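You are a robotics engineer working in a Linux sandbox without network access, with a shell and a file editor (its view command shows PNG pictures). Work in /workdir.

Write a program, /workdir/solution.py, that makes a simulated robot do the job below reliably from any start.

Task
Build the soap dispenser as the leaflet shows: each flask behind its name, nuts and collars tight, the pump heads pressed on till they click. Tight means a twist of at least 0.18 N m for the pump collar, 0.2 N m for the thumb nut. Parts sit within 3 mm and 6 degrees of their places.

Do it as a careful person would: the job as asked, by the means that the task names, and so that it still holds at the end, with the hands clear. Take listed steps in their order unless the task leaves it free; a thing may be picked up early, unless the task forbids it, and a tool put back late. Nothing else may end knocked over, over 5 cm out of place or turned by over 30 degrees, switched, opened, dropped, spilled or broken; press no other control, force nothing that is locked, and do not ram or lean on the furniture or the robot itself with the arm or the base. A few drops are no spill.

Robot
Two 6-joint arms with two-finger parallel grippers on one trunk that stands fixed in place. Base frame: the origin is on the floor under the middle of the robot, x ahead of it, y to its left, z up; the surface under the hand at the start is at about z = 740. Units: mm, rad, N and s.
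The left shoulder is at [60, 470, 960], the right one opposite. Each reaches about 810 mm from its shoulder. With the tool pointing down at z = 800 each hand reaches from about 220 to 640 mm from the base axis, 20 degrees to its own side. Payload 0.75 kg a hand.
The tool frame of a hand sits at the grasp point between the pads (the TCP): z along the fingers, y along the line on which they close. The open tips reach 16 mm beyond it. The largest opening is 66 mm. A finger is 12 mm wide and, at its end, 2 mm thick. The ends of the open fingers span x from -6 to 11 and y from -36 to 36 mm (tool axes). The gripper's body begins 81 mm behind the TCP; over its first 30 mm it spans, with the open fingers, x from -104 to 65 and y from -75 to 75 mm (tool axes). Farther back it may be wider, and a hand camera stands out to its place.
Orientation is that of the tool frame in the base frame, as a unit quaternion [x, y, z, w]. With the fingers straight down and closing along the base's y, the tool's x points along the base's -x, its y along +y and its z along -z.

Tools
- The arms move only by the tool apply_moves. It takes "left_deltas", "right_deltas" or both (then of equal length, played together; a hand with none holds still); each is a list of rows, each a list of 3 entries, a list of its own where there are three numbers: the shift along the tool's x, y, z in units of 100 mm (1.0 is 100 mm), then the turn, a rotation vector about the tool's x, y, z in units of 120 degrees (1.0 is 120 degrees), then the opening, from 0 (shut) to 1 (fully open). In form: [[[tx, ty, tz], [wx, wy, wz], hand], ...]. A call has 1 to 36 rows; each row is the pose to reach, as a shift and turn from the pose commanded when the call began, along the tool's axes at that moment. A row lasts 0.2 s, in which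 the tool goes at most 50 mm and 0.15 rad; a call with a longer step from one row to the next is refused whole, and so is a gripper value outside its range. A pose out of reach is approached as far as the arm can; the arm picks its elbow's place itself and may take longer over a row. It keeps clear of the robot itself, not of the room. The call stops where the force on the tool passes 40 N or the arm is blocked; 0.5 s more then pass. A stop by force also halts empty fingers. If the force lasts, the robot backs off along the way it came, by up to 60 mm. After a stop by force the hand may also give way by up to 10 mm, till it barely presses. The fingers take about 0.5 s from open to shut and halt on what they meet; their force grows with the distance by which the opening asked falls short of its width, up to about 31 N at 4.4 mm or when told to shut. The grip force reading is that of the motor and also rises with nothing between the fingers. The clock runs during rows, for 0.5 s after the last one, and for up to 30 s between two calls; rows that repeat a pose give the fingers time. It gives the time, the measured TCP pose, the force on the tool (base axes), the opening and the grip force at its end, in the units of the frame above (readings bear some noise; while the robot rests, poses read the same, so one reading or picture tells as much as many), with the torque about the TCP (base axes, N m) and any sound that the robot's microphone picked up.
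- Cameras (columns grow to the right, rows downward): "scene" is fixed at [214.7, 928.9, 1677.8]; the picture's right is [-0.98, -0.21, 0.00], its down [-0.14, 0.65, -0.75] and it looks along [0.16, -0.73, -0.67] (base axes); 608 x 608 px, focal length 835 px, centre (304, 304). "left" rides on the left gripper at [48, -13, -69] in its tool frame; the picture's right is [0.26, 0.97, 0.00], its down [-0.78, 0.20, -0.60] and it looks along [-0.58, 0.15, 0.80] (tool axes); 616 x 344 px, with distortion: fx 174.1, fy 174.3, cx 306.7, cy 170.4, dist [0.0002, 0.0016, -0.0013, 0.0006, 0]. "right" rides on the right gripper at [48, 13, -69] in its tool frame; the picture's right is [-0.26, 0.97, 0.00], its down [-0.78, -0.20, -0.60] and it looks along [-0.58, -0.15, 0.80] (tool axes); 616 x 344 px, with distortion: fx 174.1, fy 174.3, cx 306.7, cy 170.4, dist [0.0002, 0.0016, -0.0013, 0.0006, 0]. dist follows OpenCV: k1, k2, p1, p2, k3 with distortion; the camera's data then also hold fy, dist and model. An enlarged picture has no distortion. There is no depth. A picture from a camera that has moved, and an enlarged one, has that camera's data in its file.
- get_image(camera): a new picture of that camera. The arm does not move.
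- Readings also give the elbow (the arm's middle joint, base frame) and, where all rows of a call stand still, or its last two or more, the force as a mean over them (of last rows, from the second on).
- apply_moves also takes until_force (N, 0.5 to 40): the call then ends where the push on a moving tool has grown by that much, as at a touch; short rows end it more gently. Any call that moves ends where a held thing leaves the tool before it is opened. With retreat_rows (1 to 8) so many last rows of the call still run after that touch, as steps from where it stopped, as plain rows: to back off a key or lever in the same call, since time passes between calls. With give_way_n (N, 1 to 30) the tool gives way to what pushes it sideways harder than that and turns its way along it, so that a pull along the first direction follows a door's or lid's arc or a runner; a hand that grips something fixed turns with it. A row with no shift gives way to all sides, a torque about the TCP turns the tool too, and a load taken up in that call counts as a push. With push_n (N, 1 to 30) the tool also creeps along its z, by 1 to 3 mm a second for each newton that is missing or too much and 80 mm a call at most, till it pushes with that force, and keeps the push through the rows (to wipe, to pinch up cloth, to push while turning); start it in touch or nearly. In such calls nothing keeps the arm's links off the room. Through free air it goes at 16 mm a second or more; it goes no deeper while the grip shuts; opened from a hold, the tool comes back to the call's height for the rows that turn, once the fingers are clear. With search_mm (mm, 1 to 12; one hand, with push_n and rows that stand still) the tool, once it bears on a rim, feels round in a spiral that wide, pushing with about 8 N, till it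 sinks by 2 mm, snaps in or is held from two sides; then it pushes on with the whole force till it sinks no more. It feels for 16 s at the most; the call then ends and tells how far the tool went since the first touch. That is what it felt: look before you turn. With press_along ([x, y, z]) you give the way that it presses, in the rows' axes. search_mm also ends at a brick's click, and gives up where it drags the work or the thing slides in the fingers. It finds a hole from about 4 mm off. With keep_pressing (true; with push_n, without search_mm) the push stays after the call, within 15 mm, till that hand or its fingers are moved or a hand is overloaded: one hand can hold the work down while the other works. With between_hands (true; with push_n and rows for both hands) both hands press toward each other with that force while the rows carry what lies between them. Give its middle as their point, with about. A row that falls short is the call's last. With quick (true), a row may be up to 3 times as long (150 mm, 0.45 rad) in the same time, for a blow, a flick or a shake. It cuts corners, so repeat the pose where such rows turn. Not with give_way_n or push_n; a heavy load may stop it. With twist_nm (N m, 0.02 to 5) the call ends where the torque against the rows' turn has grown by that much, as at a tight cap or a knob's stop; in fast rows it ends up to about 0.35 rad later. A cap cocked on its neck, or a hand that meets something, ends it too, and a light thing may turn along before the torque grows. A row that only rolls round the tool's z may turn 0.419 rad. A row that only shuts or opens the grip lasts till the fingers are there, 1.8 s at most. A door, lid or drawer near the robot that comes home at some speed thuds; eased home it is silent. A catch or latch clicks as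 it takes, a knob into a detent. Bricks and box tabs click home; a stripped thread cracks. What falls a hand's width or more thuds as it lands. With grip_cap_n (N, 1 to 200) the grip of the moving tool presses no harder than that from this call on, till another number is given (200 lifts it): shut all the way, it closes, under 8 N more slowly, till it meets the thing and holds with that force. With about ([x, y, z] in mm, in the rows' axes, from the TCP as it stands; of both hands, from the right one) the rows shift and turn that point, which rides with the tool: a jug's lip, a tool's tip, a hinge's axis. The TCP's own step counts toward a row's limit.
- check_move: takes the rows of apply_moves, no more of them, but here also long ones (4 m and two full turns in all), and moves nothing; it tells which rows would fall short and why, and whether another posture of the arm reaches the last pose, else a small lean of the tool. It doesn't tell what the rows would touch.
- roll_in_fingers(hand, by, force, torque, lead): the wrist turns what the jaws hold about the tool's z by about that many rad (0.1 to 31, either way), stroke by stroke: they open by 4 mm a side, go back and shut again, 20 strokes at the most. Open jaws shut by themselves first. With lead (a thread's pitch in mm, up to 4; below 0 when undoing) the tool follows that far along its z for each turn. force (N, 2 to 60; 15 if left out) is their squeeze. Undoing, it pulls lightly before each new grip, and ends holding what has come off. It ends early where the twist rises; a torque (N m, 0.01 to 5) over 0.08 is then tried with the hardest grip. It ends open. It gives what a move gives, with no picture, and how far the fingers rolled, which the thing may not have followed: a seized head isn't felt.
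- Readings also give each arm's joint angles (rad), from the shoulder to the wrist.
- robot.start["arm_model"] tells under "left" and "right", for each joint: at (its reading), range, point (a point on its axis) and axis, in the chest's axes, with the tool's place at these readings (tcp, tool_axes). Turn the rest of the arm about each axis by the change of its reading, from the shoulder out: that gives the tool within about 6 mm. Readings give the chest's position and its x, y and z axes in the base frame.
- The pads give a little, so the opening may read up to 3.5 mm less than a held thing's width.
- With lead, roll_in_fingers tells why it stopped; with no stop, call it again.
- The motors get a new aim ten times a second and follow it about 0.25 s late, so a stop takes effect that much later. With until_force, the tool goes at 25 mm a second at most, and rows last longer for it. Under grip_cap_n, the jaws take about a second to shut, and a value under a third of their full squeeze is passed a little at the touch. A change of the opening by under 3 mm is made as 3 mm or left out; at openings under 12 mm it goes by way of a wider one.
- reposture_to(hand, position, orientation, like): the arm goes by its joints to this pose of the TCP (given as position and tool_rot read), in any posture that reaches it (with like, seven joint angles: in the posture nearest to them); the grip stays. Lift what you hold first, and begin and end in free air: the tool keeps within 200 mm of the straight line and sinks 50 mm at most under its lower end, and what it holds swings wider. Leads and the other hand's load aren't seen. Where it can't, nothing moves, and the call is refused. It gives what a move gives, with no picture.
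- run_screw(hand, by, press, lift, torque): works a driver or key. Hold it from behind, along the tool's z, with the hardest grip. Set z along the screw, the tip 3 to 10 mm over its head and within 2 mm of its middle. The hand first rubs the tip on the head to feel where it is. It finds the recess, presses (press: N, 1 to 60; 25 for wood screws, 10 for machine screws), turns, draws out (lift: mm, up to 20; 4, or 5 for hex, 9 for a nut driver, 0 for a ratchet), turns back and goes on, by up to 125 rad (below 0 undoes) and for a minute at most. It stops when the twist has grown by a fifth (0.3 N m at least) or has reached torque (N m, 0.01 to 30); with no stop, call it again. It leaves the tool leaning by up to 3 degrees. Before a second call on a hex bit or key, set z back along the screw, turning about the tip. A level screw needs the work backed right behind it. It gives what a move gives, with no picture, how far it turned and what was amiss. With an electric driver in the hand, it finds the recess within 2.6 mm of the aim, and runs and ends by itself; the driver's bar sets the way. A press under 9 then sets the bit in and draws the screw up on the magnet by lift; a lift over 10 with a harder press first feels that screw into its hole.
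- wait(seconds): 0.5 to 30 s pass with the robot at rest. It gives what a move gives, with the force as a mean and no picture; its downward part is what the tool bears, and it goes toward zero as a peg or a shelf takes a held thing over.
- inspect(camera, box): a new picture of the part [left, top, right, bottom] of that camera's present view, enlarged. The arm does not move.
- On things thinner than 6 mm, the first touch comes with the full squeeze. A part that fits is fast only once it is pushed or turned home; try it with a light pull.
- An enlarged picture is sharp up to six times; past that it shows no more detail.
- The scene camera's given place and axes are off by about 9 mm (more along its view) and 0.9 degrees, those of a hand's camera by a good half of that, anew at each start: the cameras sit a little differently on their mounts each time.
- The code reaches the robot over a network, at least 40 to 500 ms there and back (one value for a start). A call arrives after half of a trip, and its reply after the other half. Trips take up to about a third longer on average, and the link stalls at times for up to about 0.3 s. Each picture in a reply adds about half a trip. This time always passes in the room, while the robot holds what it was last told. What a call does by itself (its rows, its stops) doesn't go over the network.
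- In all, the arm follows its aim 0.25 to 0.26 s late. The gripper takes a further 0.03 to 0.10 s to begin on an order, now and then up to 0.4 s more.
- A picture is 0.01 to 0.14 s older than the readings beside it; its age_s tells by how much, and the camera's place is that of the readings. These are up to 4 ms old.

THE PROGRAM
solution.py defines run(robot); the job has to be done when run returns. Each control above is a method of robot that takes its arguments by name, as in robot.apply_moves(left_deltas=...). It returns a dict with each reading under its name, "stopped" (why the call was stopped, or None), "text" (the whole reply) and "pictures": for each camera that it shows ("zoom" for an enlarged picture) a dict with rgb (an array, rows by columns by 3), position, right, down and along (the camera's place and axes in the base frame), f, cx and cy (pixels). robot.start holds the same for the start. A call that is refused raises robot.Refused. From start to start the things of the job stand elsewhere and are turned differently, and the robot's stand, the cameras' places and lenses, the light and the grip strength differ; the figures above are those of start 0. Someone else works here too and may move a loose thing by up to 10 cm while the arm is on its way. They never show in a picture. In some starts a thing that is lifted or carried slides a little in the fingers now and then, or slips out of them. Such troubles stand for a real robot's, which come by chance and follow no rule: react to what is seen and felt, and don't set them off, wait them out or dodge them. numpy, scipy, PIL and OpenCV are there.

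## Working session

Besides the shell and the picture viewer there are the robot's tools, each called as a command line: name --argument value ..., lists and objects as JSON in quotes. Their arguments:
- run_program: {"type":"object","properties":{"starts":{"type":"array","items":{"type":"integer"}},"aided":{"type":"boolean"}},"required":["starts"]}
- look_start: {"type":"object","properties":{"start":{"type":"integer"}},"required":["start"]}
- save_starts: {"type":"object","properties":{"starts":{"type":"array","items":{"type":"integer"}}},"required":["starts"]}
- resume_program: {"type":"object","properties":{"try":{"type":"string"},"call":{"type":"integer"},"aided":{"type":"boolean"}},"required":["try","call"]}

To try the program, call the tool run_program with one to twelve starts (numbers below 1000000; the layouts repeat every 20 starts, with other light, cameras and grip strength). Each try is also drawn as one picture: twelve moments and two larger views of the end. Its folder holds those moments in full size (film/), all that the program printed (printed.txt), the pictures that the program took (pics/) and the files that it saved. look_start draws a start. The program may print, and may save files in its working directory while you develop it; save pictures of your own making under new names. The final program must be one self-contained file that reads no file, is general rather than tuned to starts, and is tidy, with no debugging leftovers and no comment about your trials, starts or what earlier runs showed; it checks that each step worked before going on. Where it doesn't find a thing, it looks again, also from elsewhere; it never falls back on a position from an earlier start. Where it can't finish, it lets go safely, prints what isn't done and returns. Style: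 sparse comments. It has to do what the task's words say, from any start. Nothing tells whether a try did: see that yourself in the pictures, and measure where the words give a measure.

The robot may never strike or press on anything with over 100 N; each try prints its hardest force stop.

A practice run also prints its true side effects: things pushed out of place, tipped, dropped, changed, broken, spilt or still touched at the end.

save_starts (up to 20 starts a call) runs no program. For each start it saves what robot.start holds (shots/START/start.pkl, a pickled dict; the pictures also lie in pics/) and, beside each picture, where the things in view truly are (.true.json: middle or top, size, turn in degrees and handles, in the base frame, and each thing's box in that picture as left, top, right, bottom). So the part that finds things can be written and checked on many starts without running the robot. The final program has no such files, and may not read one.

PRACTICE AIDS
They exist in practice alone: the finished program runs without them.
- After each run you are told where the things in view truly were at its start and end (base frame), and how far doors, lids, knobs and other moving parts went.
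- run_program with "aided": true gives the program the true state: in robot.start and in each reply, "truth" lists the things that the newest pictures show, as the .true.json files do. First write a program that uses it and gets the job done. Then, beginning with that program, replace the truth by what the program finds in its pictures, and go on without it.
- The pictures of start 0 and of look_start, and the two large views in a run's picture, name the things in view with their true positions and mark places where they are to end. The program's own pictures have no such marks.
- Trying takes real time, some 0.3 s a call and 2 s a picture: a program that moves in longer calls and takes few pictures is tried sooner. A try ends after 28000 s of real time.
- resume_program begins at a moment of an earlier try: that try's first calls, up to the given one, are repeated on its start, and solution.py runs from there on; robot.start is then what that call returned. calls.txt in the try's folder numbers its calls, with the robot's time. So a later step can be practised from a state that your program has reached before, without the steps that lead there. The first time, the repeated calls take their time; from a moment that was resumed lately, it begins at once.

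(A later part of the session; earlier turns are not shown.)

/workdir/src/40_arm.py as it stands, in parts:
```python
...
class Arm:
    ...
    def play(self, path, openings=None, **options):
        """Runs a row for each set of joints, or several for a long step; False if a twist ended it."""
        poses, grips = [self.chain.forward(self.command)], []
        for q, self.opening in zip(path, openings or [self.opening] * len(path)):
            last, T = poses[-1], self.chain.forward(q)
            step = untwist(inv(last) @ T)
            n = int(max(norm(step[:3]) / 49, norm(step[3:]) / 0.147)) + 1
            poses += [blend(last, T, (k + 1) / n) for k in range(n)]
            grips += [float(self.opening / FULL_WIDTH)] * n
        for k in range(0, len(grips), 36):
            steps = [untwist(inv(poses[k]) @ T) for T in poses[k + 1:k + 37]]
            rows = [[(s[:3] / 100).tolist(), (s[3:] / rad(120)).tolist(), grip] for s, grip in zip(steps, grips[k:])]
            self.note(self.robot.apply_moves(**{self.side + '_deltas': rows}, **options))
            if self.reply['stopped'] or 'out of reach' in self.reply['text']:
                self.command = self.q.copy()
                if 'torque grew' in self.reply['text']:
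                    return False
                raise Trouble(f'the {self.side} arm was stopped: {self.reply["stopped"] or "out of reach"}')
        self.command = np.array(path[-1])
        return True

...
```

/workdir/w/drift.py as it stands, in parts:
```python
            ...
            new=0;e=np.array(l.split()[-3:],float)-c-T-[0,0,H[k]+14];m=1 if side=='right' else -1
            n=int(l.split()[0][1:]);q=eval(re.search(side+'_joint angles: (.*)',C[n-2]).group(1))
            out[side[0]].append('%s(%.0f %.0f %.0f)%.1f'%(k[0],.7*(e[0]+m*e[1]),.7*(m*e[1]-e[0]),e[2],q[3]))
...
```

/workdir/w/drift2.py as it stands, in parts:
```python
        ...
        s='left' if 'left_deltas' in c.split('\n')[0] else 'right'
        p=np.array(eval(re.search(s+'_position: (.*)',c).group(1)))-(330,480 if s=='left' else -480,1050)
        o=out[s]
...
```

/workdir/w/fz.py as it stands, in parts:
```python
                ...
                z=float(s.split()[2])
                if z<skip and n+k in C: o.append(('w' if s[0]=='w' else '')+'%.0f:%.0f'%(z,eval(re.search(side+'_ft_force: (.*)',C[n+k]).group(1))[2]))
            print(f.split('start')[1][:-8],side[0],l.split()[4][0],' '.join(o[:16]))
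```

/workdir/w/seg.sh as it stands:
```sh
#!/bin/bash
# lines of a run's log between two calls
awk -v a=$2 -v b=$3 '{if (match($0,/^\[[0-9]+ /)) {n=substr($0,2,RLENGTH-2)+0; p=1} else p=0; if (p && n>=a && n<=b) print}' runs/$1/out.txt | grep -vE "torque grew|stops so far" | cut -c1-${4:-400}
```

```bash
cd /workdir && grep -E '^(#|left_position|left_ft_force|left_joint|stopped|row)' runs/040_start76/calls.log | awk '/^#/{n=substr($1,2)+0; if(n>=705&&n<=722) printf "\n"} n>=705&&n<=722{printf "%s ",$0}' | sed 's/left_//g; s/apply_moves//; s/{.deltas.: //; s/position://; s/joint angles://; s/ft_force://' | cut -c1-170; echo; bash w/seg.sh 040_start76 555 748 | grep -E 'feel|pose err|sits|Trying|take|FAILED|put_back|Error' | cut -c1-130 | head -24; tail -3 runs/040_start76/out.txt | cut -c1-150
```

```text
#705  1}  [318.8, 131.0, 795.1]  [-22.9, 20.4, 23.3]  [0.846, 1.114, 0.0, 0.846, 0.175, 2.023, 0.225] 
#706  11}  [334.4, 104.1, 904.2]  [-1.4, 0.9, -4.4]  [0.846, 0.916, 0.0, 0.764, 0.213, 2.087, 0.291] 
#707  4}  [320.0, 130.8, 816.9]  [0.9, -1.5, 2.6]  [0.841, 1.07, 0.0, 0.853, 0.185, 2.054, 0.229] 
#710  3}  [319.2, 131.2, 808.6]  [-13.7, 13.4, 11.2]  [0.841, 1.087, 0.0, 0.852, 0.185, 2.044, 0.234] 
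#713  1}  [318.6, 130.3, 808.7]  [-3.3, 3.7, 2.5]  [0.845, 1.093, 0.0, 0.843, 0.183, 2.053, 0.25] stopped in row 1 (left hand): the force on the tool passed its limit at 
#714  1}  [318.6, 130.1, 808.6]  [2.8, -3.3, 2.4]  [0.845, 1.093, 0.0, 0.843, 0.185, 2.051, 0.25] 
#715  4}  [320.4, 127.7, 839.7]  [10.2, -11.6, -4.8]  [0.845, 1.028, 0.0, 0.848, 0.187, 2.084, 0.262] 
#716  6}  [324.0, 123.3, 855.5]  [4.2, -5.8, -0.4]  [0.845, 0.991, 0.0, 0.845, 0.188, 2.079, 0.258] stopped in row 6 (left hand): the force on the tool passed its limit a
#717  1}  [324.0, 123.3, 855.4]  [5.0, -6.5, -0.5]  [0.845, 0.991, 0.0, 0.845, 0.188, 2.079, 0.258] 
#718  3}  [327.2, 116.9, 882.2]  [2.1, -1.9, -3.4]  [0.845, 0.948, 0.0, 0.817, 0.201, 2.1, 0.276] 
#719  6}  [322.9, 125.6, 851.1]  [6.2, -8.5, -2.8]  [0.841, 1.016, 0.0, 0.831, 0.197, 2.101, 0.253] stopped in row 6 (left hand): the force on the tool passed its limit a
#720  1}  [322.9, 125.4, 851.2]  [7.9, -7.4, -4.1]  [0.841, 1.014, 0.0, 0.831, 0.199, 2.101, 0.253] 
#721  3}  [330.2, 114.8, 883.7]  [5.4, -5.4, -3.1]  [0.841, 0.949, 0.0, 0.803, 0.204, 2.096, 0.276] 
#722  6}  [322.1, 129.4, 823.5]  [-5.5, 5.1, 1.5]  [0.84, 1.058, 0.0, 0.848, 0.187, 2.058, 0.239] 

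[555 555s] sits -> False head -3.0 0.8 0.2 0.2 0.5 13.0
[571 577s] take -> None width 45.2
[579 586s]   pose err 2.2 3.8 27.3 1.2 0.2 0.1 az -44
[586 591s]   feel head False |-0.7 -1.7 25.0 f0|0.5 -2.3 18.0 f2|-0.1 -0.1 9.2 f3|-0.9 0.9 4.5 f2|-0.8 0.5 3.5 f5|-0.7 0.5 3.4 f9|
[592 594s]   pose err 2.1 1.5 29.1 0.6 0.0 0.1 az -44
[600 601s]   feel head False |1.1 -3.3 19.0 f2|1.8 -2.4 17.0 f2|-0.5 0.1 14.5 f-2|0.7 -0.8 12.7 f2|0.8 -0.9 8.0 f2|0.6 -0.6 3.7 f2
[606 605s]   pose err 1.2 0.0 28.6 0.5 -0.3 0.3 az -44
[612 610s]   feel head False |-0.7 -1.0 16.7 f3|-0.5 -1.0 9.2 f3|0.2 -1.6 6.2 f3|1.2 -2.3 3.9 f3|1.4 -2.4 3.6 f5|1.4 -2.4 3.5 f9 r
[618 614s]   pose err -1.0 2.7 29.5 1.0 -0.3 0.3 az -44
[626 621s]   feel head False |2.5 -1.2 18.3 f3|3.4 -2.2 9.9 f2|0.8 0.6 6.1 f1|0.5 0.1 5.3 f1|0.7 -0.3 4.2 f2|1.0 -0.3 3.7 f5|1.0 -
[632 624s]   pose err 1.1 3.5 28.7 1.1 -0.3 0.0 az -44
[639 630s]   feel head False |0.9 -2.4 26.5 f2|0.6 -1.2 18.3 f2|0.1 -0.6 9.9 f3|-0.1 -0.7 4.8 f2|0.3 -0.6 3.4 f5|0.3 -0.6 3.4 f6|0
[645 633s]   pose err -0.6 -0.1 28.6 0.9 -0.4 0.3 az -44
[651 638s]   feel head False |0.6 0.4 17.7 f2|0.2 1.0 9.2 f4|0.8 0.6 4.5 f4|0.8 0.2 3.4 f6|0.9 0.2 3.4 f9|0.9 0.1 3.5 f12 rot 0.7 
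[651 638s] put_back TEXT
[657 645s]   pose err 4.2 29.8 0.7 0.2 0.2 -0.6 az -88
[664 650s]   feel head True |2.1 0.2 28.5 f3|0.5 0.4 17.0 f2|-0.6 1.7 7.3 f4|-2.9 2.5 0.7 f5|-1.0 -0.5 -0.0 f5|-0.8 -1.1 -0.1 f8|-
[672 658s] sits -> False head -0.4 0.3 -4.4 -0.6 -0.1 -0.1
[684 672s] take -> None width 45.2
[692 681s]   pose err 2.6 1.3 25.6 0.5 0.1 0.1 az -38
[696 684s]   feel head False |0.2 -3.3 22.6 f13|0.3 -3.3 22.5 f12|0.4 -2.9 21.2 f12|1.2 -3.1 20.0 f20 rot 1.8 0.3 -0.6
[703 690s]   pose err 2.5 0.3 28.7 0.7 -0.3 -0.2 az -38
[705 692s]   feel head False |-1.1 -2.6 22.9 f10|-0.6 -2.9 22.6 f23 rot 1.0 0.0 -0.3
[712 698s]   pose err 2.4 0.3 36.1 0.9 -0.2 -0.1 az -38
AttributeError: 'NoneType' object has no attribute 'arm'

[748 740s] END real 1356 moves 941 pics 200
```

```bash
cd /workdir && ls runs/040_start76/film/ | tr '\n' ' '; python3 - <<'E'
import cv2,glob,numpy as np
f=sorted(glob.glob('/workdir/runs/040_start76/film/*.png'))
a=[cv2.imread(x) for x in f if cv2.imread(x).shape[0]==608][-2:]
b=cv2.imread(sorted(x for x in glob.glob('/workdir/runs/039_start139/film/*.png') if cv2.imread(x).shape[0]==608)[4])
im=np.hstack([cv2.resize(x[130:430,180:440],None,fx=2,fy=2,interpolation=cv2.INTER_CUBIC) for x in (a[0],b)])
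cv2.imwrite('/tmp/m.png',(255*(im/255.)**.6).astype('uint8'))
E
```

```text
00_0s.png 01_25s.png 02_64s.png 03_89s.png 04_131s.png 05_164s.png 06_237s.png 07_300s.png 08_415s.png 09_518s.png 10_671s.png 11_740s.png Traceback (most recent call last):
  File "<stdin>", line 4, in <module>
IndexError: list index out of range
```

View /tmp/m.png

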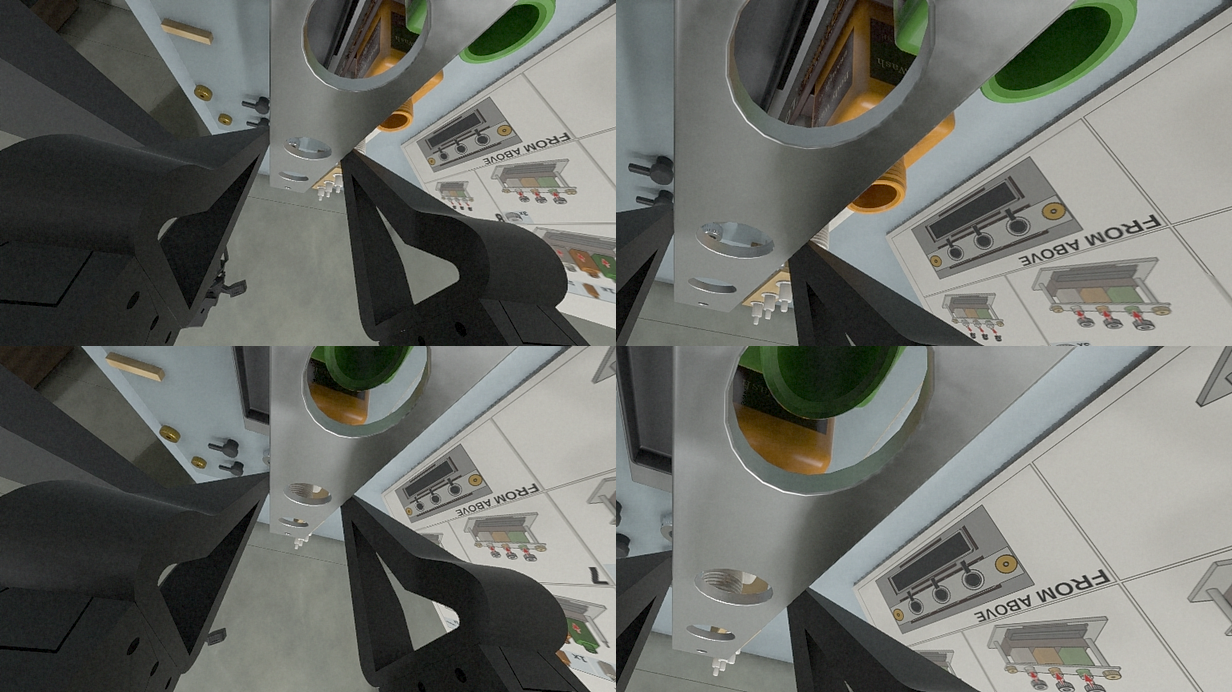

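```bash
cd /workdir && ls && diff -r src src_039 && echo same && wc -l src/* && cat src/60_plan.py
```

```text
pics
runs
shots
solution.py
src
src_018
src_021
src_023
src_024
src_025b
src_029
src_033
src_038
src_039
start0
w
same
  220 src/10_geom.py
  192 src/20_parts.py
  149 src/30_vision.py
  290 src/40_arm.py
  325 src/50_scene.py
  215 src/60_plan.py
  406 src/70_work.py
  151 src/80_job.py
   14 src/90_run.py
 1962 total


# Planning

class Grasps:
    """How a kind of part is handled.

    grips lists where the fingertips close on it, with the azimuth; poses are the hand's, by tilt and grip.
    Heights count from its seat: it is free at clear, meets a rim at entry and may be let go below slack.
    play is how far to the side of the seat it may come to rest.
    """
    TIPS = np.array([2.0, 0.0, 16.0])

    def __init__(self, grips, width, spare, clear, entry, slack, play=4.5,
                 tilts=(10, 20, 30, 37, 44), best_tilt=35, last_resort=()):
        self.width, self.opening, self.least = width, width + 2 * spare, max(width - 4.5, 0.8)
        self.clear, self.entry, self.slack, self.play = clear, entry, slack, play
        self.poses = np.array([[aim(point, rad(azimuth), rad(tilt), self.TIPS) for point, azimuth in grips]
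                               for tilt in tilts + last_resort])
        self.bias = np.array([[((tilt - best_tilt) / 25) ** 2] for tilt in tilts] + [[6]] * len(last_resort))


def all_round(z, beyond=0.0):
    return [(rot_z(rad(azimuth)) @ (beyond, 0, z), azimuth) for azimuth in range(0, 360, 10)]


DETOUR_COST = 2.5
STEEP = (10, 20, 30, 37, 44, 52, 60)
GRASPS = {
    'tray': Grasps([((x, -42 * m, 7), 90 * m) for x in (-19.8, 19.8) for m in (-1, 1)],
                   width=2.5, spare=8, clear=20, entry=4.3, slack=2.6, play=2.6, best_tilt=20),
    'flask': Grasps(all_round(99), width=24, spare=8, clear=52, entry=35.3, slack=5, play=2.6, tilts=STEEP, best_tilt=30),
    'yoke': Grasps([((0, 0, -0.5), 90), ((0, 0, -0.5), -90)],
                   width=41.4, spare=7, clear=40, entry=24, slack=6, play=2.6, tilts=(30, 37, 44), best_tilt=40),
    'nut': Grasps(all_round(6), width=26.3, spare=6, clear=24, entry=7.1, slack=3),
    'insert': Grasps(all_round(107.5, 1.5), width=13.9, spare=8, clear=115, entry=36, slack=5, tilts=STEEP),
    'collar': Grasps(all_round(6), width=33.4, spare=5, clear=32, entry=11, slack=2.8, last_resort=(53, 56)),
    'head': Grasps([grip for grip in all_round(12) if abs(grip[1] % 180 - 90) > 50],
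                   width=24.9, spare=6, clear=28, entry=10.4, slack=2.8)}


def any_tilt(kind, points, width, azimuths=(-90, 90)):
    usual = GRASPS[kind]
    return Grasps([(point, azimuth) for point in points for azimuth in azimuths], width, 6,
                  usual.clear, usual.entry, usual.slack, usual.play, tuple(np.arange(7.5, 360, 15)))


# Grasps for parts that have toppled or lie awkwardly.
RESCUE = {'tray': [any_tilt('tray', grid((-19.8, 19.8), (-42, 0, 42), [7]), 2.5)],
          'flask': [any_tilt('flask', [(0, 0, 101)], 24), any_tilt('flask', grid([0], (0, 10), (25, 45, 65)), 43.6)],
          'yoke': [any_tilt('yoke', grid([0], span(60, 20), [-0.5]), 41.4),
                   any_tilt('yoke', grid([0], (-30, 30), [-0.5]), 36, (0, 180))],
          'nut': [any_tilt('nut', [(0, 0, 6)], 26.3, range(0, 360, 45))],
          'insert': [any_tilt('insert', [(0, 0, 108.5)], 13.9)],
          'collar': [any_tilt('collar', [(0, 0, 8)], 33.4, range(0, 360, 45))],
          'head': [any_tilt('head', [(-10.5, 0, 17.3)], 45.8)]}


def reach_cost(arm, H):
    q = arm.calibration.joints(H)
    waist, shoulder, elbow, forearm, wrist, _ = np.moveaxis(q, -1, 0)
    across_trunk = (waist + 0.5 * shoulder - 1.66) / 0.08
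    cost = sum(np.maximum(x, 0) ** 2 for x in (across_trunk, (1.0 - elbow) / 0.4, abs(forearm) / 1.3, (0.6 - wrist) / 0.3))
    return np.where(np.all((q > LOW_LIMITS) & (q < HIGH_LIMITS), axis=-1), cost, np.inf)


def room_cost(relief, H, opening):
    """A cost for how near the hand comes to things at each pose and on its way up."""
    skin, out = hand_skin(opening), way_out(H)
    points = apply(H, skin)
    roofed = under_rack(points, 21)
    near_legs = (np.abs(points[..., 1] - RACK_MIDDLE) * (roofed & (points[..., 0] > 16))).max(1).clip(72) - 72
    points += roofed[..., None] * (out[:, None] + 14 * UP)
    points[..., 2] -= 0.8 + 0.04 * (16 - skin[:, 2])
    sideways = out.any(1) & (H[:, 1, 1] < np.cos(rad(35)))
    tips = skin[:, 2] > -5
    sunk = np.where(tips, floor_at(points[..., 0], points[..., 1]), BOARD_TOP) - points[..., 2]
    cost = np.where(np.any(sunk > 6 * tips, axis=1) | sideways, np.inf, 6.0 * np.any(sunk > 0, axis=1) + near_legs)
    cost[np.any(points[..., 2] + 3 * tips < relief.height(points, 1.5), axis=1)] = np.inf
    for margin, penalty in ((1.5, 6.0), (3, 3.0), (6, 1.5), (9, 0.8), (15, 0.4)):
        cost[np.any(points[..., 2] < relief.height(points, margin), axis=1)] += penalty
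    return cost


def pose_cost(arm, relief, H, opening, clear):
    flat = H.reshape(-1, 4, 4)
    cost = np.maximum(reach_cost(arm, flat), reach_cost(arm, raised(flat, clear)))
    free = np.isfinite(cost)
    if free.any():
        cost[free] += room_cost(relief, flat[free], opening)
    return cost.reshape(H.shape[:-2])


class Move:
    """One arm takes a thing with the hand at grasp, in the thing's frame, and sets it down at target.

    That is its final place if the move is direct.
    """

    def __init__(self, cost, thing, arm=None, grasp=None, target=None, direct=True, grasps=None):
        self.cost, self.thing, self.arm, self.grasp, self.target, self.direct = cost, thing, arm, grasp, target, direct
        self.grasps = grasps or GRASPS[thing.kind]


def cheapest(moves):
    return min(moves, key=lambda move: move.cost)


def plan_move(arm, relief, thing, source, target):
    grasps = GRASPS[thing.kind]
    taking = pose_cost(arm, relief, source @ grasps.poses, grasps.opening, grasps.clear) + grasps.bias
    if not np.isfinite(taking).any():
        return Move(np.inf, thing)
    if thing.period is None:
        setting = pose_cost(arm, relief, target @ grasps.poses, grasps.opening, grasps.clear)
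        tilt = np.argmin(taking.min(1) + setting.min(1))
        take, put = taking[tilt].argmin(), setting[tilt].argmin()
        return Move(taking[tilt, take] + setting[tilt, put], thing, arm, grasps.poses[tilt, take],
                    target @ upright(0, 0, 0, rad(10) * (put - take)))
    moves = []
    for yaw in np.arange(0, 6.28, thing.period):
        turned = target @ upright(0, 0, 0, yaw)
        cost = taking + pose_cost(arm, relief, turned @ grasps.poses, grasps.opening, grasps.clear)
        moves.append(Move(cost.min(), thing, arm, grasps.poses[np.unravel_index(cost.argmin(), cost.shape)], turned))
    return cheapest(moves)


def resting_places(scene, relief, thing, period, lie=np.eye(4)):
    """Where the thing can be set down for a while, to change hands or grips, turned by less than period."""
    step = np.pi if thing.kind == 'yoke' else np.pi / 4
    turns = [upright(0, 0, 0, yaw) @ lie for yaw in np.arange(0, period or 0.1, step)]
    if thing.kind in ('insert', 'yoke') and not lean_of(lie):
        return [T @ turn for T in scene.holders(thing) if not under_rack(T[:3, 3], 5) for turn in turns]
    places = [upright(x, y, BOARD_TOP) @ turn for x, y in grid((-190, -140), (-130, -40, 40, 130)) for turn in turns]
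    return [T for T in places if relief.height(apply(T, thing.skin), 15).max() < BOARD_TOP]


def plan_way(scene, arms, thing, target):
    """The first move on the cheapest way to the target with the usual grasps."""
    if lean_of(thing.T) > 0.6:
        return Move(np.inf, thing)
    relief = scene.relief([thing])

    def best(source, end):
        return cheapest(plan_move(arm, relief, thing, source, end) for arm in arms)

    move = best(thing.T, target)
    if move.cost > DETOUR_COST + 0.5:
        places = [T for T in resting_places(scene, relief, thing, thing.period) if norm((T - target)[:3, 3]) > 10]
        for rest, T in sorted(((best(T, target).cost + DETOUR_COST, T) for T in places), key=lambda entry: entry[0]):
            if rest >= move.cost:
                break
            first = best(thing.T, T)
            first.cost, first.direct = first.cost + rest, False
            move = cheapest([move, first])
    return move


def plan_rescue(scene, arms, thing):
    """The first move on the cheapest way to get the thing upright to a free place."""
    relief = scene.relief([thing])
    rests = np.array([thing.T] + [T for lie in thing.lies for T in resting_places(scene, relief, thing, 2 * np.pi, lie)])
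    options = [(arm, grasps, grasp) for arm in arms for grasps in RESCUE[thing.kind] for grasp in np.vstack(grasps.poses)]
    costs = []
    for arm, grasps, grasp in options:
        H = rests @ grasp
        slant = 3 * (1 + H[:, 2, 2]) + (H[:, 2, 1] * grasps.width / 10) ** 2
        lever = norm(apply(grasp, Grasps.TIPS) - thing.middle) / 40
        costs.append(pose_cost(arm, relief, H, grasps.opening, grasps.clear) + slant + lever)
    costs, remaining = np.array(costs), np.r_[np.inf, np.where(rests[1:, 2, 2] > 0.99, 0, np.inf)]
    for _ in range(3):
        onward = (costs + remaining).min(1) + DETOUR_COST
        remaining = np.minimum(remaining, (costs.T + onward).min(1))
    best = (costs[:, 0] + onward).argmin()
    arm, grasps, grasp = options[best]
    return Move(remaining[0], thing, arm, grasp, rests[(costs[best] + remaining).argmin()], False, grasps)


def plan_clearing(scene, arms, thing):
    """A move that takes the nearest loose neighbour away from a thing that is hemmed in."""
    def gap(T):
        return norm((apply(thing.T, thing.core) - T[:3, 3])[:, :2], axis=1).min()

    for other in sorted(scene.standing([thing]), key=lambda other: gap(other.T)):
        if not other.placed and not other.landmark and lean_of(other.T) < 0.1 and gap(other.T) < 45 + other.top[2] / 2:
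            relief = scene.relief([other])
            moves = [plan_move(arm, relief, other, other.T, T) for arm in arms
                     for T in resting_places(scene, relief, other, other.period) if gap(T) > 110]
            if any(np.isfinite(move.cost) for move in moves):
                move = cheapest(moves)
                move.direct = False
                return move
    return Move(np.inf, thing)


def plan(scene, arms, things, target):
    """The best move toward having one of the things at the target, if there is any."""
    for planner in (lambda *known: plan_way(*known, target), plan_rescue, plan_clearing):
        move = cheapest(planner(scene, arms, thing) for thing in things)
        if np.isfinite(move.cost):
            return move
    return None


def plan_strokes(scene, arms, thing, seat):
    """The grasp from which a clockwise stroke goes best, with the angle of that stroke."""
    relief, grasps, options = scene.relief([thing]), GRASPS[thing.kind], []
    for arm in arms:
        cost = pose_cost(arm, relief, seat @ grasps.poses, grasps.opening, 10) + 0.5 * grasps.bias
        worst = cost
        for steps in range(1, 13):
            worst = np.maximum(worst, np.roll(cost, steps, axis=1))
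            grasp = grasps.poses[np.unravel_index(worst.argmin(), worst.shape)]
            options.append((Move(worst.min() + 25 / steps, thing, arm, grasp, seat), rad(10) * steps))
    return min(options, key=lambda option: option[0].cost)
```

```bash
cd /workdir && cat src/70_work.py
```

```text
# Handling parts

LEFT_KINDS, RIGHT_KINDS = ('tray', 'flask'), ('nut', 'head', 'collar')
SNUG, TIGHT, BARELY_TIGHT = 0.15, 0.28, 0.22


class Worker:
    """The two arms and what they know of the board."""

    def __init__(self, robot):
        self.scene = Scene()
        self.arms = self.left, self.right = Arm(robot, 'left'), Arm(robot, 'right')
        self.active, self.stand_seen = None, False

    def use(self, arm):
        """Clears the other arm out of the way."""
        if self.active is not arm:
            other = self.right if arm is self.left else self.left
            self.park(other)
            arm.calibration.adopt(other.calibration)
            self.active = arm

    def park(self, arm):
        q = arm.chain.inverse(aim((330, -480 * arm.chain.sign, 1050), 0, 0))
        if np.abs(arm.q - q).max() > 0.1:
            self.travel(arm, arm.calibration.hand(q))

    def travel(self, arm, H):
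        """Goes up, slowly where that is out of a tight place, then over everything and down to the hand pose H."""
        relief, start = self.scene.relief(), arm.hand
        skin = hand_skin(max(arm.width, arm.opening))[::3]
        if arm.held:
            skin = np.vstack([skin, apply(arm.load, arm.held.skin)])
        tall = any(thing.kind == 'flask' and not thing.placed and thing is not arm.held for thing in self.scene.things)
        floor = NECK_TOP if tall else 780
        for level in range(780, 1200, 15):
            ends = [raised(T, max(0, level - apply(T, skin)[:, 2].min())) for T in (start, H)]
            over = np.linspace(arm.joints(ends[0]), arm.joints(ends[1]), 25)
            points = apply(np.array([arm.calibration.hand(q) for q in over]), skin)
            if np.all(points[..., 2] > np.maximum(relief.height(points, 24), floor) + 22):
                break
        way, points = arm.line(start, ends[0]), apply(start, skin)
        if np.any(points[:, 2] < relief.height(points, 3)):
            arm.move(way, 11)
            way = []
        arm.move(way + [over[-1]] + arm.line(ends[1], H), 32)

    def look(self, arm, points):
        """Pictures of the whole view and of the points, after which the calibration is fresh."""
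        views = [arm.picture(), arm.picture(points)]
        self.stand_seen = self.scene.sight_each(arm, views)
        return views

    def view_from(self, arm, spot, azimuth, tilt, distance):
        """Turns the camera on a spot, from as near as there is room; azimuth counts toward the other arm."""
        self.use(arm)
        arm.opening, relief, skin = FULL_WIDTH, self.scene.relief(), hand_skin(FULL_WIDTH)
        for extra in range(0, 120, 10):
            anchor = arm.mount[:3, 3] * (1, 0, 1) + (distance + extra) * np.array([-0.24, 0, 0.97])
            H = aim(spot, arm.chain.sign * rad(azimuth), rad(tilt), anchor)
            points = apply(H, skin)
            if np.all(points[:, 2] > relief.height(points, 24) + 22):
                break
        self.travel(arm, H)

    def calibrate(self, arm):
        """Finds the stand, the camera's place on the hand and the joints' offsets."""
        scene, side = self.scene, -arm.chain.sign
        for spot in ((-40, 0, 770), (-80, 60 * side, 770), (0, -30 * side, 790)):
            self.view_from(arm, spot, 25, 20, 370)
            views = [arm.picture(), arm.picture(grid((-160, 80), (-200, 200), [770]))]
            mount = calibrate_mount(arm, views[0])
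            if mount.share > 0.75:
                arm.mount = inv(mount.T)
                seen = scene.locate(arm, views)
                if seen.share > 0.66 and seen.count > 500:
                    scene.take_in(arm, seen)
                    break
        else:
            return False
        for spot, azimuth, tilt, distance in (((-20, 0, 790), 45, 35, 260), ((-20, 60 * side, 790), 5, 35, 260),
                                              ((-130, 0, 760), 20, 8, 310)):
            self.view_from(arm, spot, azimuth, tilt, distance)
            views = [arm.picture(), arm.picture(np.array(spot) + grid((-90, 90), (-120, 120), [0]))]
            scene.sight(arm, views, scene.landmarks())
        return True

    def overlook(self, arm, spot, azimuth, tilt, distance):
        self.view_from(arm, spot, azimuth, tilt, distance)
        return self.look(arm, np.array(spot) + grid((-110, 110), (-130, 130), [0]))

    def survey(self, arm, spot, azimuth, tilt, wanted):
        """Checks the loose things in view, and searches for the missing ones of the wanted kinds."""
        scene = self.scene
        views = self.overlook(arm, spot, azimuth, tilt, 310)
        for thing in scene.standing():
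            near = norm((thing.T - arm.camera)[:3, 3]) < 420
            if near and not thing.placed and scene.visible(arm, views[0], apply(thing.T, thing.core)).all():
                seen = scene.match_resting(arm, views, thing, thing.T, 2.0)
                if seen.share < 0.7 and seen.count > 0:
                    seen = self.examine(arm, thing, thing.T)
                    if seen.share < 0.55 and seen.count > 0:
                        thing.forget()
        missed = set()
        for thing in scene.things:
            if thing.T is None and thing.kind in wanted and thing.name not in missed:
                for T in scene.candidates(arm, views[0], thing, scene.floor(thing)):
                    seen = self.examine(arm, thing, T)
                    if seen.share > (0.8 if thing.kind == 'yoke' else 0.7) and seen.count > 60:
                        thing.T = upright(*seen.T[:2, 3], T[2, 3], yaw_of(seen.T))
                        break
                else:
                    missed.add(thing.name)

    def examine(self, arm, thing, T):
        return self.scene.match_resting(arm, [arm.picture(apply(T, thing.skin))], thing, T)

    def viewpoints(self, kind, hint):
        """The places to look from for a part of this kind, the most promising first."""
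        near = [(arm, (-130, -240 * arm.chain.sign, 760), 10, 8) for arm in self.arms]
        far = [(arm, (-20, -245 * arm.chain.sign, 790), 10, 18) for arm in self.arms]
        middle = [(arm, (-150, -30 * arm.chain.sign, 760), 25, 10) for arm in self.arms]
        aslant = [(arm, (-60, -280 * arm.chain.sign, 770), 50, 10) for arm in self.arms]
        places = (far + near if kind in ('flask', 'insert') else near + far) + middle + aslant
        if hint is None:
            return sorted(places, key=lambda place: (place[0] is self.left) != (kind in LEFT_KINDS))
        return sorted(places, key=lambda place: norm(place[1][:2] - hint))

    def comb(self, arm, thing, spot, azimuth, tilt, distance, reach):
        """Where a fallen thing seems to lie within reach of the spot, the likeliest pose first."""
        scene = self.scene
        view, spots = self.overlook(arm, spot, azimuth, tilt, distance)[0], scene.ground(thing, spot, reach)
        fits = [scene.match_fallen(arm, thing, T) for lie in thing.lies for T in scene.candidates(arm, view, thing, spots, lie, 0.3)]
        fits.sort(key=lambda seen: -seen.merit)
        return [seen for seen in fits if seen.share > 0.64 and seen.count > 60 and scene.bears(thing, seen.T)]

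    def recover(self, thing):
        """Searches for a thing that may lie anyhow; what looks like it is checked from nearer by."""
        hint, thing.lost_at = thing.lost_at, None
        for arm, spot, azimuth, tilt in self.viewpoints(thing.kind, hint):
            for rough in self.comb(arm, thing, spot, azimuth, tilt, 310, 200)[:2]:
                distance = 160 + norm(thing.skin - thing.middle, axis=1).max()
                fits = self.comb(arm, thing, apply(rough.T, thing.middle), 55 - azimuth, 20, distance, 22)
                # A fit that could slide along one straight edge proves nothing.
                fits = [seen for seen in fits if np.linalg.eigvalsh(seen.cov[:3, :3])[1] < 0.05]
                if fits and fits[0].share > 0.77 and fits[0].count > 170:
                    thing.T = fits[0].T
                    if lean_of(thing.T) * thing.radius < 3:
                        thing.settle(thing.T, thing.T[2, 3])
                    return True
        return False

    def find(self, name):
        """Looks from one place after another until loose things of this name have been seen."""
        wanted = self.scene.loose(name)
        for thing in wanted:
            if thing.lost_at is not None and self.recover(thing):
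                return [thing]
        kind, known = wanted[0].kind, [thing.T[:2, 3] for thing in wanted if thing.T is not None]
        for arm, spot, azimuth, tilt in self.viewpoints(kind, np.mean(known, axis=0) if known else None):
            self.survey(arm, spot, azimuth, tilt, (LEFT_KINDS if arm is self.left else RIGHT_KINDS) + (kind,))
            found = [thing for thing in wanted if thing.T is not None]
            if found:
                return found
        if self.recover(wanted[0]):
            return wanted[:1]
        raise Trouble(f'no {name} was found')

    def reach_for(self, move):
        """Brings the open fingers round the thing."""
        arm, thing = move.arm, move.thing
        self.use(arm)
        arm.grasps, arm.opening = move.grasps, move.grasps.opening
        over = min(apply(thing.T, thing.skin)[:, 2].max() - apply(thing.T @ move.grasp, Grasps.TIPS)[2] + 6, 25)
        aside = pose(way_out(thing.T @ move.grasp))
        self.travel(arm, aside @ raised(thing.T @ move.grasp, over + 32))
        for close in (False, True):
            views = self.look(arm, apply(thing.T, thing.skin))
            seen = self.scene.match_resting(arm, views, thing, thing.T, 2.0 if close else 3.0)
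            if seen.share < 0.62 or seen.count < 40:
                thing.miss()
                raise Trouble(f'the {thing.name} is not where it was')
            thing.T = seen.T if lean_of(thing.T) > 0.03 else upright(*seen.T[:3, 3], yaw_of(seen.T))
            if not close:
                above = raised(thing.T @ move.grasp, over)
                arm.move(arm.line(arm.hand, aside @ above, above), 10)
        if arm.lower(Grasps.TIPS, apply(thing.T @ move.grasp, Grasps.TIPS), 1.4) > 9:
            arm.lift(14)
            raise Trouble(f'the fingers did not get down beside the {thing.name}')

    @staticmethod
    def clasp(arm, thing):
        grasps = arm.grasps
        arm.calibration.loosen(0.6)
        arm.grip(0)
        if not grasps.least < arm.width < grasps.width + 1.5:
            arm.grip(grasps.opening)
            raise Trouble(f'the fingers missed the {thing.name}')

    def take(self, move):
        arm, thing = move.arm, move.thing
        self.reach_for(move)
        miss = inv(arm.hand) @ thing.T @ move.grasp
        self.clasp(arm, thing)
        centred = pose(apply(miss, Grasps.TIPS) * (1, 0, 1), rot_y(rotvec(miss[:3, :3])[1])) @ pose(-Grasps.TIPS)
        arm.held, arm.load, arm.clicked = thing, centred @ inv(move.grasp), False
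        if not on_plate(thing.T):
            thing.origin = inv(self.scene.board.T) @ pose(way_out(arm.hand)) @ thing.T
        thing.forget()
        arm.lift(arm.grasps.clear)

    def check_load(self, arm):
        """Sees how the thing sits in the fingers, where it may have slid; tells whether it was found there."""
        thing = arm.held
        views = self.look(arm, apply(arm.hand @ arm.load, thing.skin))
        side = np.array([0.3, 0.004]) if thing.kind == 'tray' else np.array([1, 0.02])
        axis, fits = arm.load[:3, 2] * (thing.kind in ('head', 'flask')), []
        roll = np.r_[np.cross(arm.load[:3, 3] - Grasps.TIPS, axis), axis]
        for shift, turn in ((2, 0.05), (6, 0.2)):
            spread = np.diag([shift, side[0], shift, side[1], turn, side[1]]) ** 2 + turn ** 2 * np.outer(roll, roll)
            fits.append(self.scene.match(arm, views, thing, arm.hand @ arm.load, arm.hand @ pose(Grasps.TIPS), spread))
            if fits[0].share > 0.72:
                break
        seen = max(fits, key=lambda seen: seen.share)
        if seen.share > 0.56:
            arm.load = inv(arm.hand) @ seen.T
        return seen.share > 0.56

    def hover(self, arm, target):
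        """Lines the held thing up over the target; tells whether it was seen in the fingers.

        Where it hides the stand, the hand looks from aside first.
        """
        def over(back, up):
            return pose((-back, 0, arm.grasps.clear + up)) @ target @ inv(arm.load)

        self.travel(arm, over(55 * (arm.held.kind == 'yoke' and on_plate(target)), 14))
        self.check_load(arm)
        if on_plate(target) and not self.stand_seen:
            arm.move(arm.line(arm.hand, over(70, 25)), 15)
            self.check_load(arm)
        arm.move(arm.line(arm.hand, over(0, 10), over(0, 0)), 8)
        seen = self.check_load(arm)
        if arm.held.period:
            arm.turn_to(target @ inv(arm.load), Grasps.TIPS, 1.5)
        return seen

    def centre_on(self, arm, hosts, target):
        """The target, moved onto the tops of the parts that take the held thing, as they stand now."""
        views = [arm.picture(apply(hosts[0].T, hosts[0].top) + grid((-12, 12), (-12, 12), (-35, 0)))]
        for host in hosts:
            seen = self.scene.match_resting(arm, views, host, host.T, 1.2, 0.5)
            if seen.share > 0.7 and seen.count > 30:
                host.settle(seen.T, host.T[2, 3])
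        x, y = np.average([host.T[:2, 3] for host in hosts], axis=0, weights=(2, 1)[:len(hosts)])
        return upright(x, y, target[2, 3], yaw_of(target))

    @staticmethod
    def wiggle(arm, point, size):
        """Slides a blocked thing round in a spiral, outward and back; tells whether it has dropped."""
        start, out = apply(arm.hand, point), arm.outward()
        turn = np.linspace(0, 8 * np.pi, 33)[1:, None]
        swell = np.sin(turn / 8)
        offsets = swell * (size * np.cos(turn) * np.cross(UP, out) + (0.8 + 0.3 * size) * np.sin(turn) * out)
        yaws = swell * rad(0.27 * size) * np.sin(0.6 * turn)
        arm.nudge(*about(start, upright(*offsets.T, *yaws.T)))
        return apply(arm.hand, point)[2] < start[2] - 1.8

    def feel_in(self, arm, target, entry):
        """Lowers the held thing by feel; tells whether it went home."""
        kind, slack = arm.held.kind, arm.grasps.slack
        lead = apply(inv(arm.load), Grasps.TIPS) * (1, 1, 0) if kind == 'tray' else 70 * UP * (kind == 'insert')
        point, goal = apply(arm.load, lead), apply(target, lead)
        # The tray goes in with its gripped corner well inside the rails and is then drawn against them.
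        corner = np.sign(goal - target[:3, 3]) * (1, 1, 0) * (kind == 'tray' and entry > 0)
        aimed = goal - 1.2 * corner
        arm.calibration.loosen(1.5)
        height, sizes = arm.lower(point, aimed, -3, entry), [4, 6.5, 9.5]
        while sizes and entry and slack < height < entry + 6:
            before = height
            if self.wiggle(arm, point, sizes[0]):
                height = arm.lower(point, aimed, -3, entry)
            else:
                arm.shift(0.65 * (aimed - apply(arm.hand, point)) * (1, 1, 0))
            if height > before - 2.5:
                del sizes[0]
        if height < slack and corner.any():
            for _ in range(5):
                arm.shift(0.55 * (goal + 3 * corner - apply(arm.hand, point)) * (1, 1, 0) - 0.5 * UP)
        return height < slack

    def let_go(self, arm, thing):
        arm.relax()
        arm.grip(arm.grasps.opening)
        if arm.held:
            arm.held, thing.T = None, arm.hand @ arm.load
        arm.lift(35)

    def set_down(self, move, hosts=()):
        """Tries the target and places close round it until the held thing goes home; a head has to click."""
        arm, kind, fitted = move.arm, move.thing.kind, on_plate(move.target)
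        entry = arm.grasps.entry if fitted or kind == 'insert' else 0
        for x, y in (0, 0), (0, 0), (1.4, 0), (-1.4, 0), (0, 1.4), (0, -1.4):
            if not self.hover(arm, move.target) and move.direct:
                return False
            if hosts and move.direct:
                move.target = self.centre_on(arm, hosts, move.target)
            if self.feel_in(arm, pose((x, y, 0)) @ move.target, entry):
                if kind != 'head' or not fitted or self.press(arm):
                    return True
        return False

    def put_back(self, arm):
        """Sets the held thing down where it came from or, if that is out of reach, at another free place."""
        thing, scene = arm.held, self.scene
        places = np.array([scene.board.T @ thing.origin] + resting_places(scene, scene.relief(), thing, thing.period))
        place = places[np.isfinite(reach_cost(arm, places @ inv(arm.load))).argmax()]
        self.set_down(Move(0, thing, arm, inv(arm.load), place, direct=False))
        self.let_go(arm, thing)
        self.sits(arm, thing, place)

    def sits(self, arm, thing, seat):
        """Looks where the thing has come to rest, if need be from a second place; tells whether that is the seat."""
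        left, play, tray = thing.T, arm.grasps.play, thing.kind == 'tray'
        for afar in (True,) if tray else (False, True):
            if afar:
                self.view_from(arm, apply(seat, thing.middle), 25, 25, 170 + thing.radius)
            views = self.look(arm, np.vstack([apply(T, thing.skin) for T in (seat, left)]))
            if tray:
                seen = self.scene.match(arm, views, thing, seat, seat, [1.5, 1.5, 1.5, 0.015, 0.04, 0.012])
            else:
                seen = self.scene.match_resting(arm, views, thing, seat, 1.5, 1.0)
            if seen.share < 0.85:
                other = self.scene.match_resting(arm, views, thing, left, 3.0, 3.0, 0.06)
                if other.share > seen.share + 0.08 and other.count > seen.count and other.T[2, 3] > seat[2, 3] - 3:
                    seen = other
            thing.T = seen.T if seen.share > 0.55 and seen.count > 30 else None
            off = inv(seat) @ seen.T
            rise = apply(off, thing.skin * (1, 1, 0))[:, 2].max()
            if thing.T is not None and np.abs(off[:2, 3]).max() < play and rise < 2.7 and lean_of(seen.T) < 0.06:
                thing.settle(seen.T, seat[2, 3])
                return True
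        return False

    def back_off(self):
        """After a mishap: finds out whether the hand still holds anything, and lifts it."""
        arm = self.active
        if arm.held:
            arm.grip(0)
            if arm.width < arm.grasps.least:
                arm.held.missed, arm.held.lost_at, arm.held = True, arm.hand[:2, 3], None
        if not arm.held:
            arm.grip(min(max(arm.width + 10, arm.opening), FULL_WIDTH))
        arm.lift(35)

    def screw(self, thing, seat, turns):
        """Turns a nut or collar down, stroke by stroke, until it withstands the tightening twist."""
        move, stroke = plan_strokes(self.scene, self.arms, thing, seat)
        arm, grasps = move.arm, move.grasps
        if not np.isfinite(move.cost):
            raise Trouble(f'no hand can turn the {thing.name}')
        thing.T = pose(thing.T[:3, 3])
        self.reach_for(move)
        home, dip, turned, snug, slips = thing.T[:2, 3], 3.0, 0.0, False, 0
        while turned < 2 * np.pi * turns:
            self.clasp(arm, thing)
            H, axis, tight = arm.hand, thing.T[:3, 3], max(TIGHT - 0.03 * slips, BARELY_TIGHT)
            angle, pace, limit = (min(stroke, 0.8), 0.05, tight) if snug else (stroke, 0.14, SNUG)
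            # Each stroke bears down a little and draws the stand back to where it was.
            path = arm.arc(H, axis, -angle, np.r_[(home - axis[:2]).clip(-4, 4), -dip])
            stopped = not arm.play(arm.rows(path, turn=pace), twist_nm=limit)
            if stopped and snug:
                break
            angle = wrap(azimuth_of(thing.T @ move.grasp) - azimuth_of(arm.hand))
            dip = np.clip(dip + 0.7 * (arm.hand - H)[2, 3], 3, 7)
            if stopped:
                arm.relax()
            else:
                slips = slips + 1 if snug else 0
            turned, snug = turned + max(angle, 0.3), stopped
            arm.grip(grasps.opening)
            turned_grasp = about(axis, upright(0, 0, 0, -angle)) @ thing.T @ move.grasp
            arm.move(arm.arc(turned_grasp, axis, angle), turn=0.14, trust=0.6)
            seen = self.scene.match_resting(arm, [arm.picture(apply(thing.T, thing.skin))], thing, thing.T, 1.0, 2.0)
            if seen.share > 0.6:
                thing.T = pose(seen.T[:3, 3])
            arm.lower(Grasps.TIPS, apply(thing.T @ move.grasp, Grasps.TIPS), 2.0)
        self.let_go(arm, thing)
        return turned < 2 * np.pi * turns

    @staticmethod
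    def press(arm):
        """Presses the held head straight down, harder and harder until it clicks."""
        rest, push = arm.q + arm.lead(arm.q, np.zeros(6)), arm.strain(arm.load[:3, 3], -UP)
        try:
            for force in (8, 14, 19, 23, 27, 31, 35):
                if arm.clicked:
                    break
                arm.play([rest + (force - 2) * push, rest + force * push])
            arm.play([rest + part * force * push for part in (0.7, 0.4, 0.1)])
        except Trouble:
            if not arm.clicked:
                raise
        return arm.clicked
```

```bash
cd /workdir && cat src/80_job.py src/90_run.py
```

```text
# The job

NUT_START, NUT_SEAT, COLLAR_START, COLLAR_SEAT, HEAD_SEAT = 865.0, 859.1, 872.9, 866.9, 898.2
MIDDLE_FIRST = (1, 0, 2)


class Job(Worker):
    def __init__(self, robot):
        super().__init__(robot)
        self.mishaps = Trouble, robot.Refused
        self.seats = {}

    def persist(self, attempt, tries, failure):
        """Repeats an attempt until it succeeds."""
        troubled = False
        for _ in range(tries):
            try:
                if troubled:
                    self.back_off()
                troubled = False
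                if attempt():
                    return
            except self.mishaps as mishap:
                troubled = True
                print('Trying again:', mishap)
        raise Trouble(failure)

    def put(self, name, seat, *hosts):
        """Brings a loose part of this name to the seat, which lies on the hosts; a head is pressed on as well."""
        move = None

        def attempt():
            nonlocal move
            if not self.active.held:
                again = move and move.thing.name == name and move.thing.T is not None
                choices = [move.thing] if again else self.find(name)
                move = plan(self.scene, self.arms, choices, seat)
                if move is None:
                    for thing in choices:
                        thing.miss()
                    raise Trouble(f'no hand can take the {name}')
                self.take(move)
            arm, thing = move.arm, move.thing
            if not self.set_down(move, hosts):
                self.put_back(arm)
                return False
            self.let_go(arm, thing)
            return (self.sits(arm, thing, move.target) or thing.kind == 'head') and move.direct

        self.persist(attempt, 10, f'the {name} did not go into its place')
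        thing = move.thing
        thing.placed, thing.landmark = True, thing.kind in ('flask', 'yoke')
        self.seats[thing] = move.target
        return thing

    def tighten(self, thing, height, turns):
        seat = upright(*thing.T[:2, 3], height)

        def attempt():
            if thing.T is None:
                thing.T = seat
            tight = self.screw(thing, seat, turns + 2)
            return self.sits(self.active, thing, seat) and tight

        self.persist(attempt, 4, f'the {thing.name} did not get tight')
        self.seats[thing] = seat

    def point_spout(self, head):
        """Turns a head that does not point over the tray."""
        seat = self.seats[head]

        def attempt():
            if head.T is None:
                head.T = seat
            elif abs(yaw_of(head.T)) < rad(2.5):
                return True
            relief = self.scene.relief([head])
            move = cheapest(plan_move(arm, relief, head, head.T, seat) for arm in self.arms)
            self.reach_for(move)
            arm = move.arm
            self.clasp(arm, head)
            for _ in range(4):
                arm.turn_to(upright(0, 0, 0, -yaw_of(head.T)) @ arm.hand, Grasps.TIPS)
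                halfway = blend(head.T, pose(head.T[:3, 3]), 0.5)
                seen = self.scene.match_resting(arm, self.look(arm, apply(seat, head.skin)), head, halfway, 1.5)
                if seen.share < 0.6 or abs(yaw_of(seen.T)) < rad(2):
                    break
                head.T = seen.T
            self.let_go(arm, head)
            self.sits(arm, head, seat)
            return head.T is not None and abs(yaw_of(head.T)) < rad(3.5)

        self.persist(attempt, 4, 'a spout does not point over the tray')

    def placed(self, kind):
        """The parts of this kind on the stand, from left to right."""
        return sorted((thing for thing in self.seats if thing.kind == kind), key=lambda thing: -self.seats[thing][1, 3])

    def find_stand(self):
        for arm in (self.right, self.left):
            self.persist(lambda: self.calibrate(arm), 2, f'the {arm.side} camera did not find the stand')

    def set_tray(self):
        self.put('tray', upright(TRAY_X, 0, PLATE_TOP))

    def set_flasks(self):
        for name, y in zip(FLASKS, POCKETS):
            self.put(name, upright(0, y, PLATE_TOP))

    def set_yoke(self):
        x, y = 0.7 * np.mean([flask.T[:2, 3] for flask in self.placed('flask')], axis=0)
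        self.put('yoke', upright(x, y, POST_TOP))

    def screw_nuts(self):
        for y in STUDS:
            self.tighten(self.put('nut', upright(0, y, NUT_START)), NUT_SEAT, 6)

    def set_inserts(self):
        for flask in self.placed('flask'):
            self.put('insert', upright(*flask.T[:2, 3], INSERT_SEAT), flask)

    def screw_collars(self):
        for k in MIDDLE_FIRST:
            flask, insert = self.placed('flask')[k], self.placed('insert')[k]
            self.tighten(self.put('collar', upright(*flask.T[:2, 3], COLLAR_START), insert, flask), COLLAR_SEAT, 3)

    def press_heads(self):
        for k in MIDDLE_FIRST:
            insert, collar = self.placed('insert')[k], self.placed('collar')[k]
            self.point_spout(self.put('head', upright(*collar.T[:2, 3], HEAD_SEAT), insert, collar))

    def clear_hands(self):
        for arm in self.arms:
            self.park(arm)

    def give_up(self):
        """Sets down what the hand still holds and takes both hands away."""
        try:
            self.back_off()
            if self.active.held:
                self.put_back(self.active)
            self.clear_hands()
        except self.mishaps as mishap:
            print('The hands are not clear:', mishap)

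    def steps(self):
        return [('finding the stand', self.find_stand), ('the drip tray', self.set_tray), ('the flasks', self.set_flasks),
                ('the yoke', self.set_yoke), ('the thumb nuts', self.screw_nuts), ('the pump inserts', self.set_inserts),
                ('the collars', self.screw_collars), ('the pump heads', self.press_heads), ('clearing the hands', self.clear_hands)]


def run(robot):
    job = Job(robot)
    steps = job.steps()
    for k, (_, step) in enumerate(steps):
        try:
            step()
        except job.mishaps as mishap:
            print('Giving up:', mishap)
            print('Not done:', ', '.join(name for name, _ in steps[k:]))
            job.give_up()
            return
    print('The soap dispenser is built.')
```

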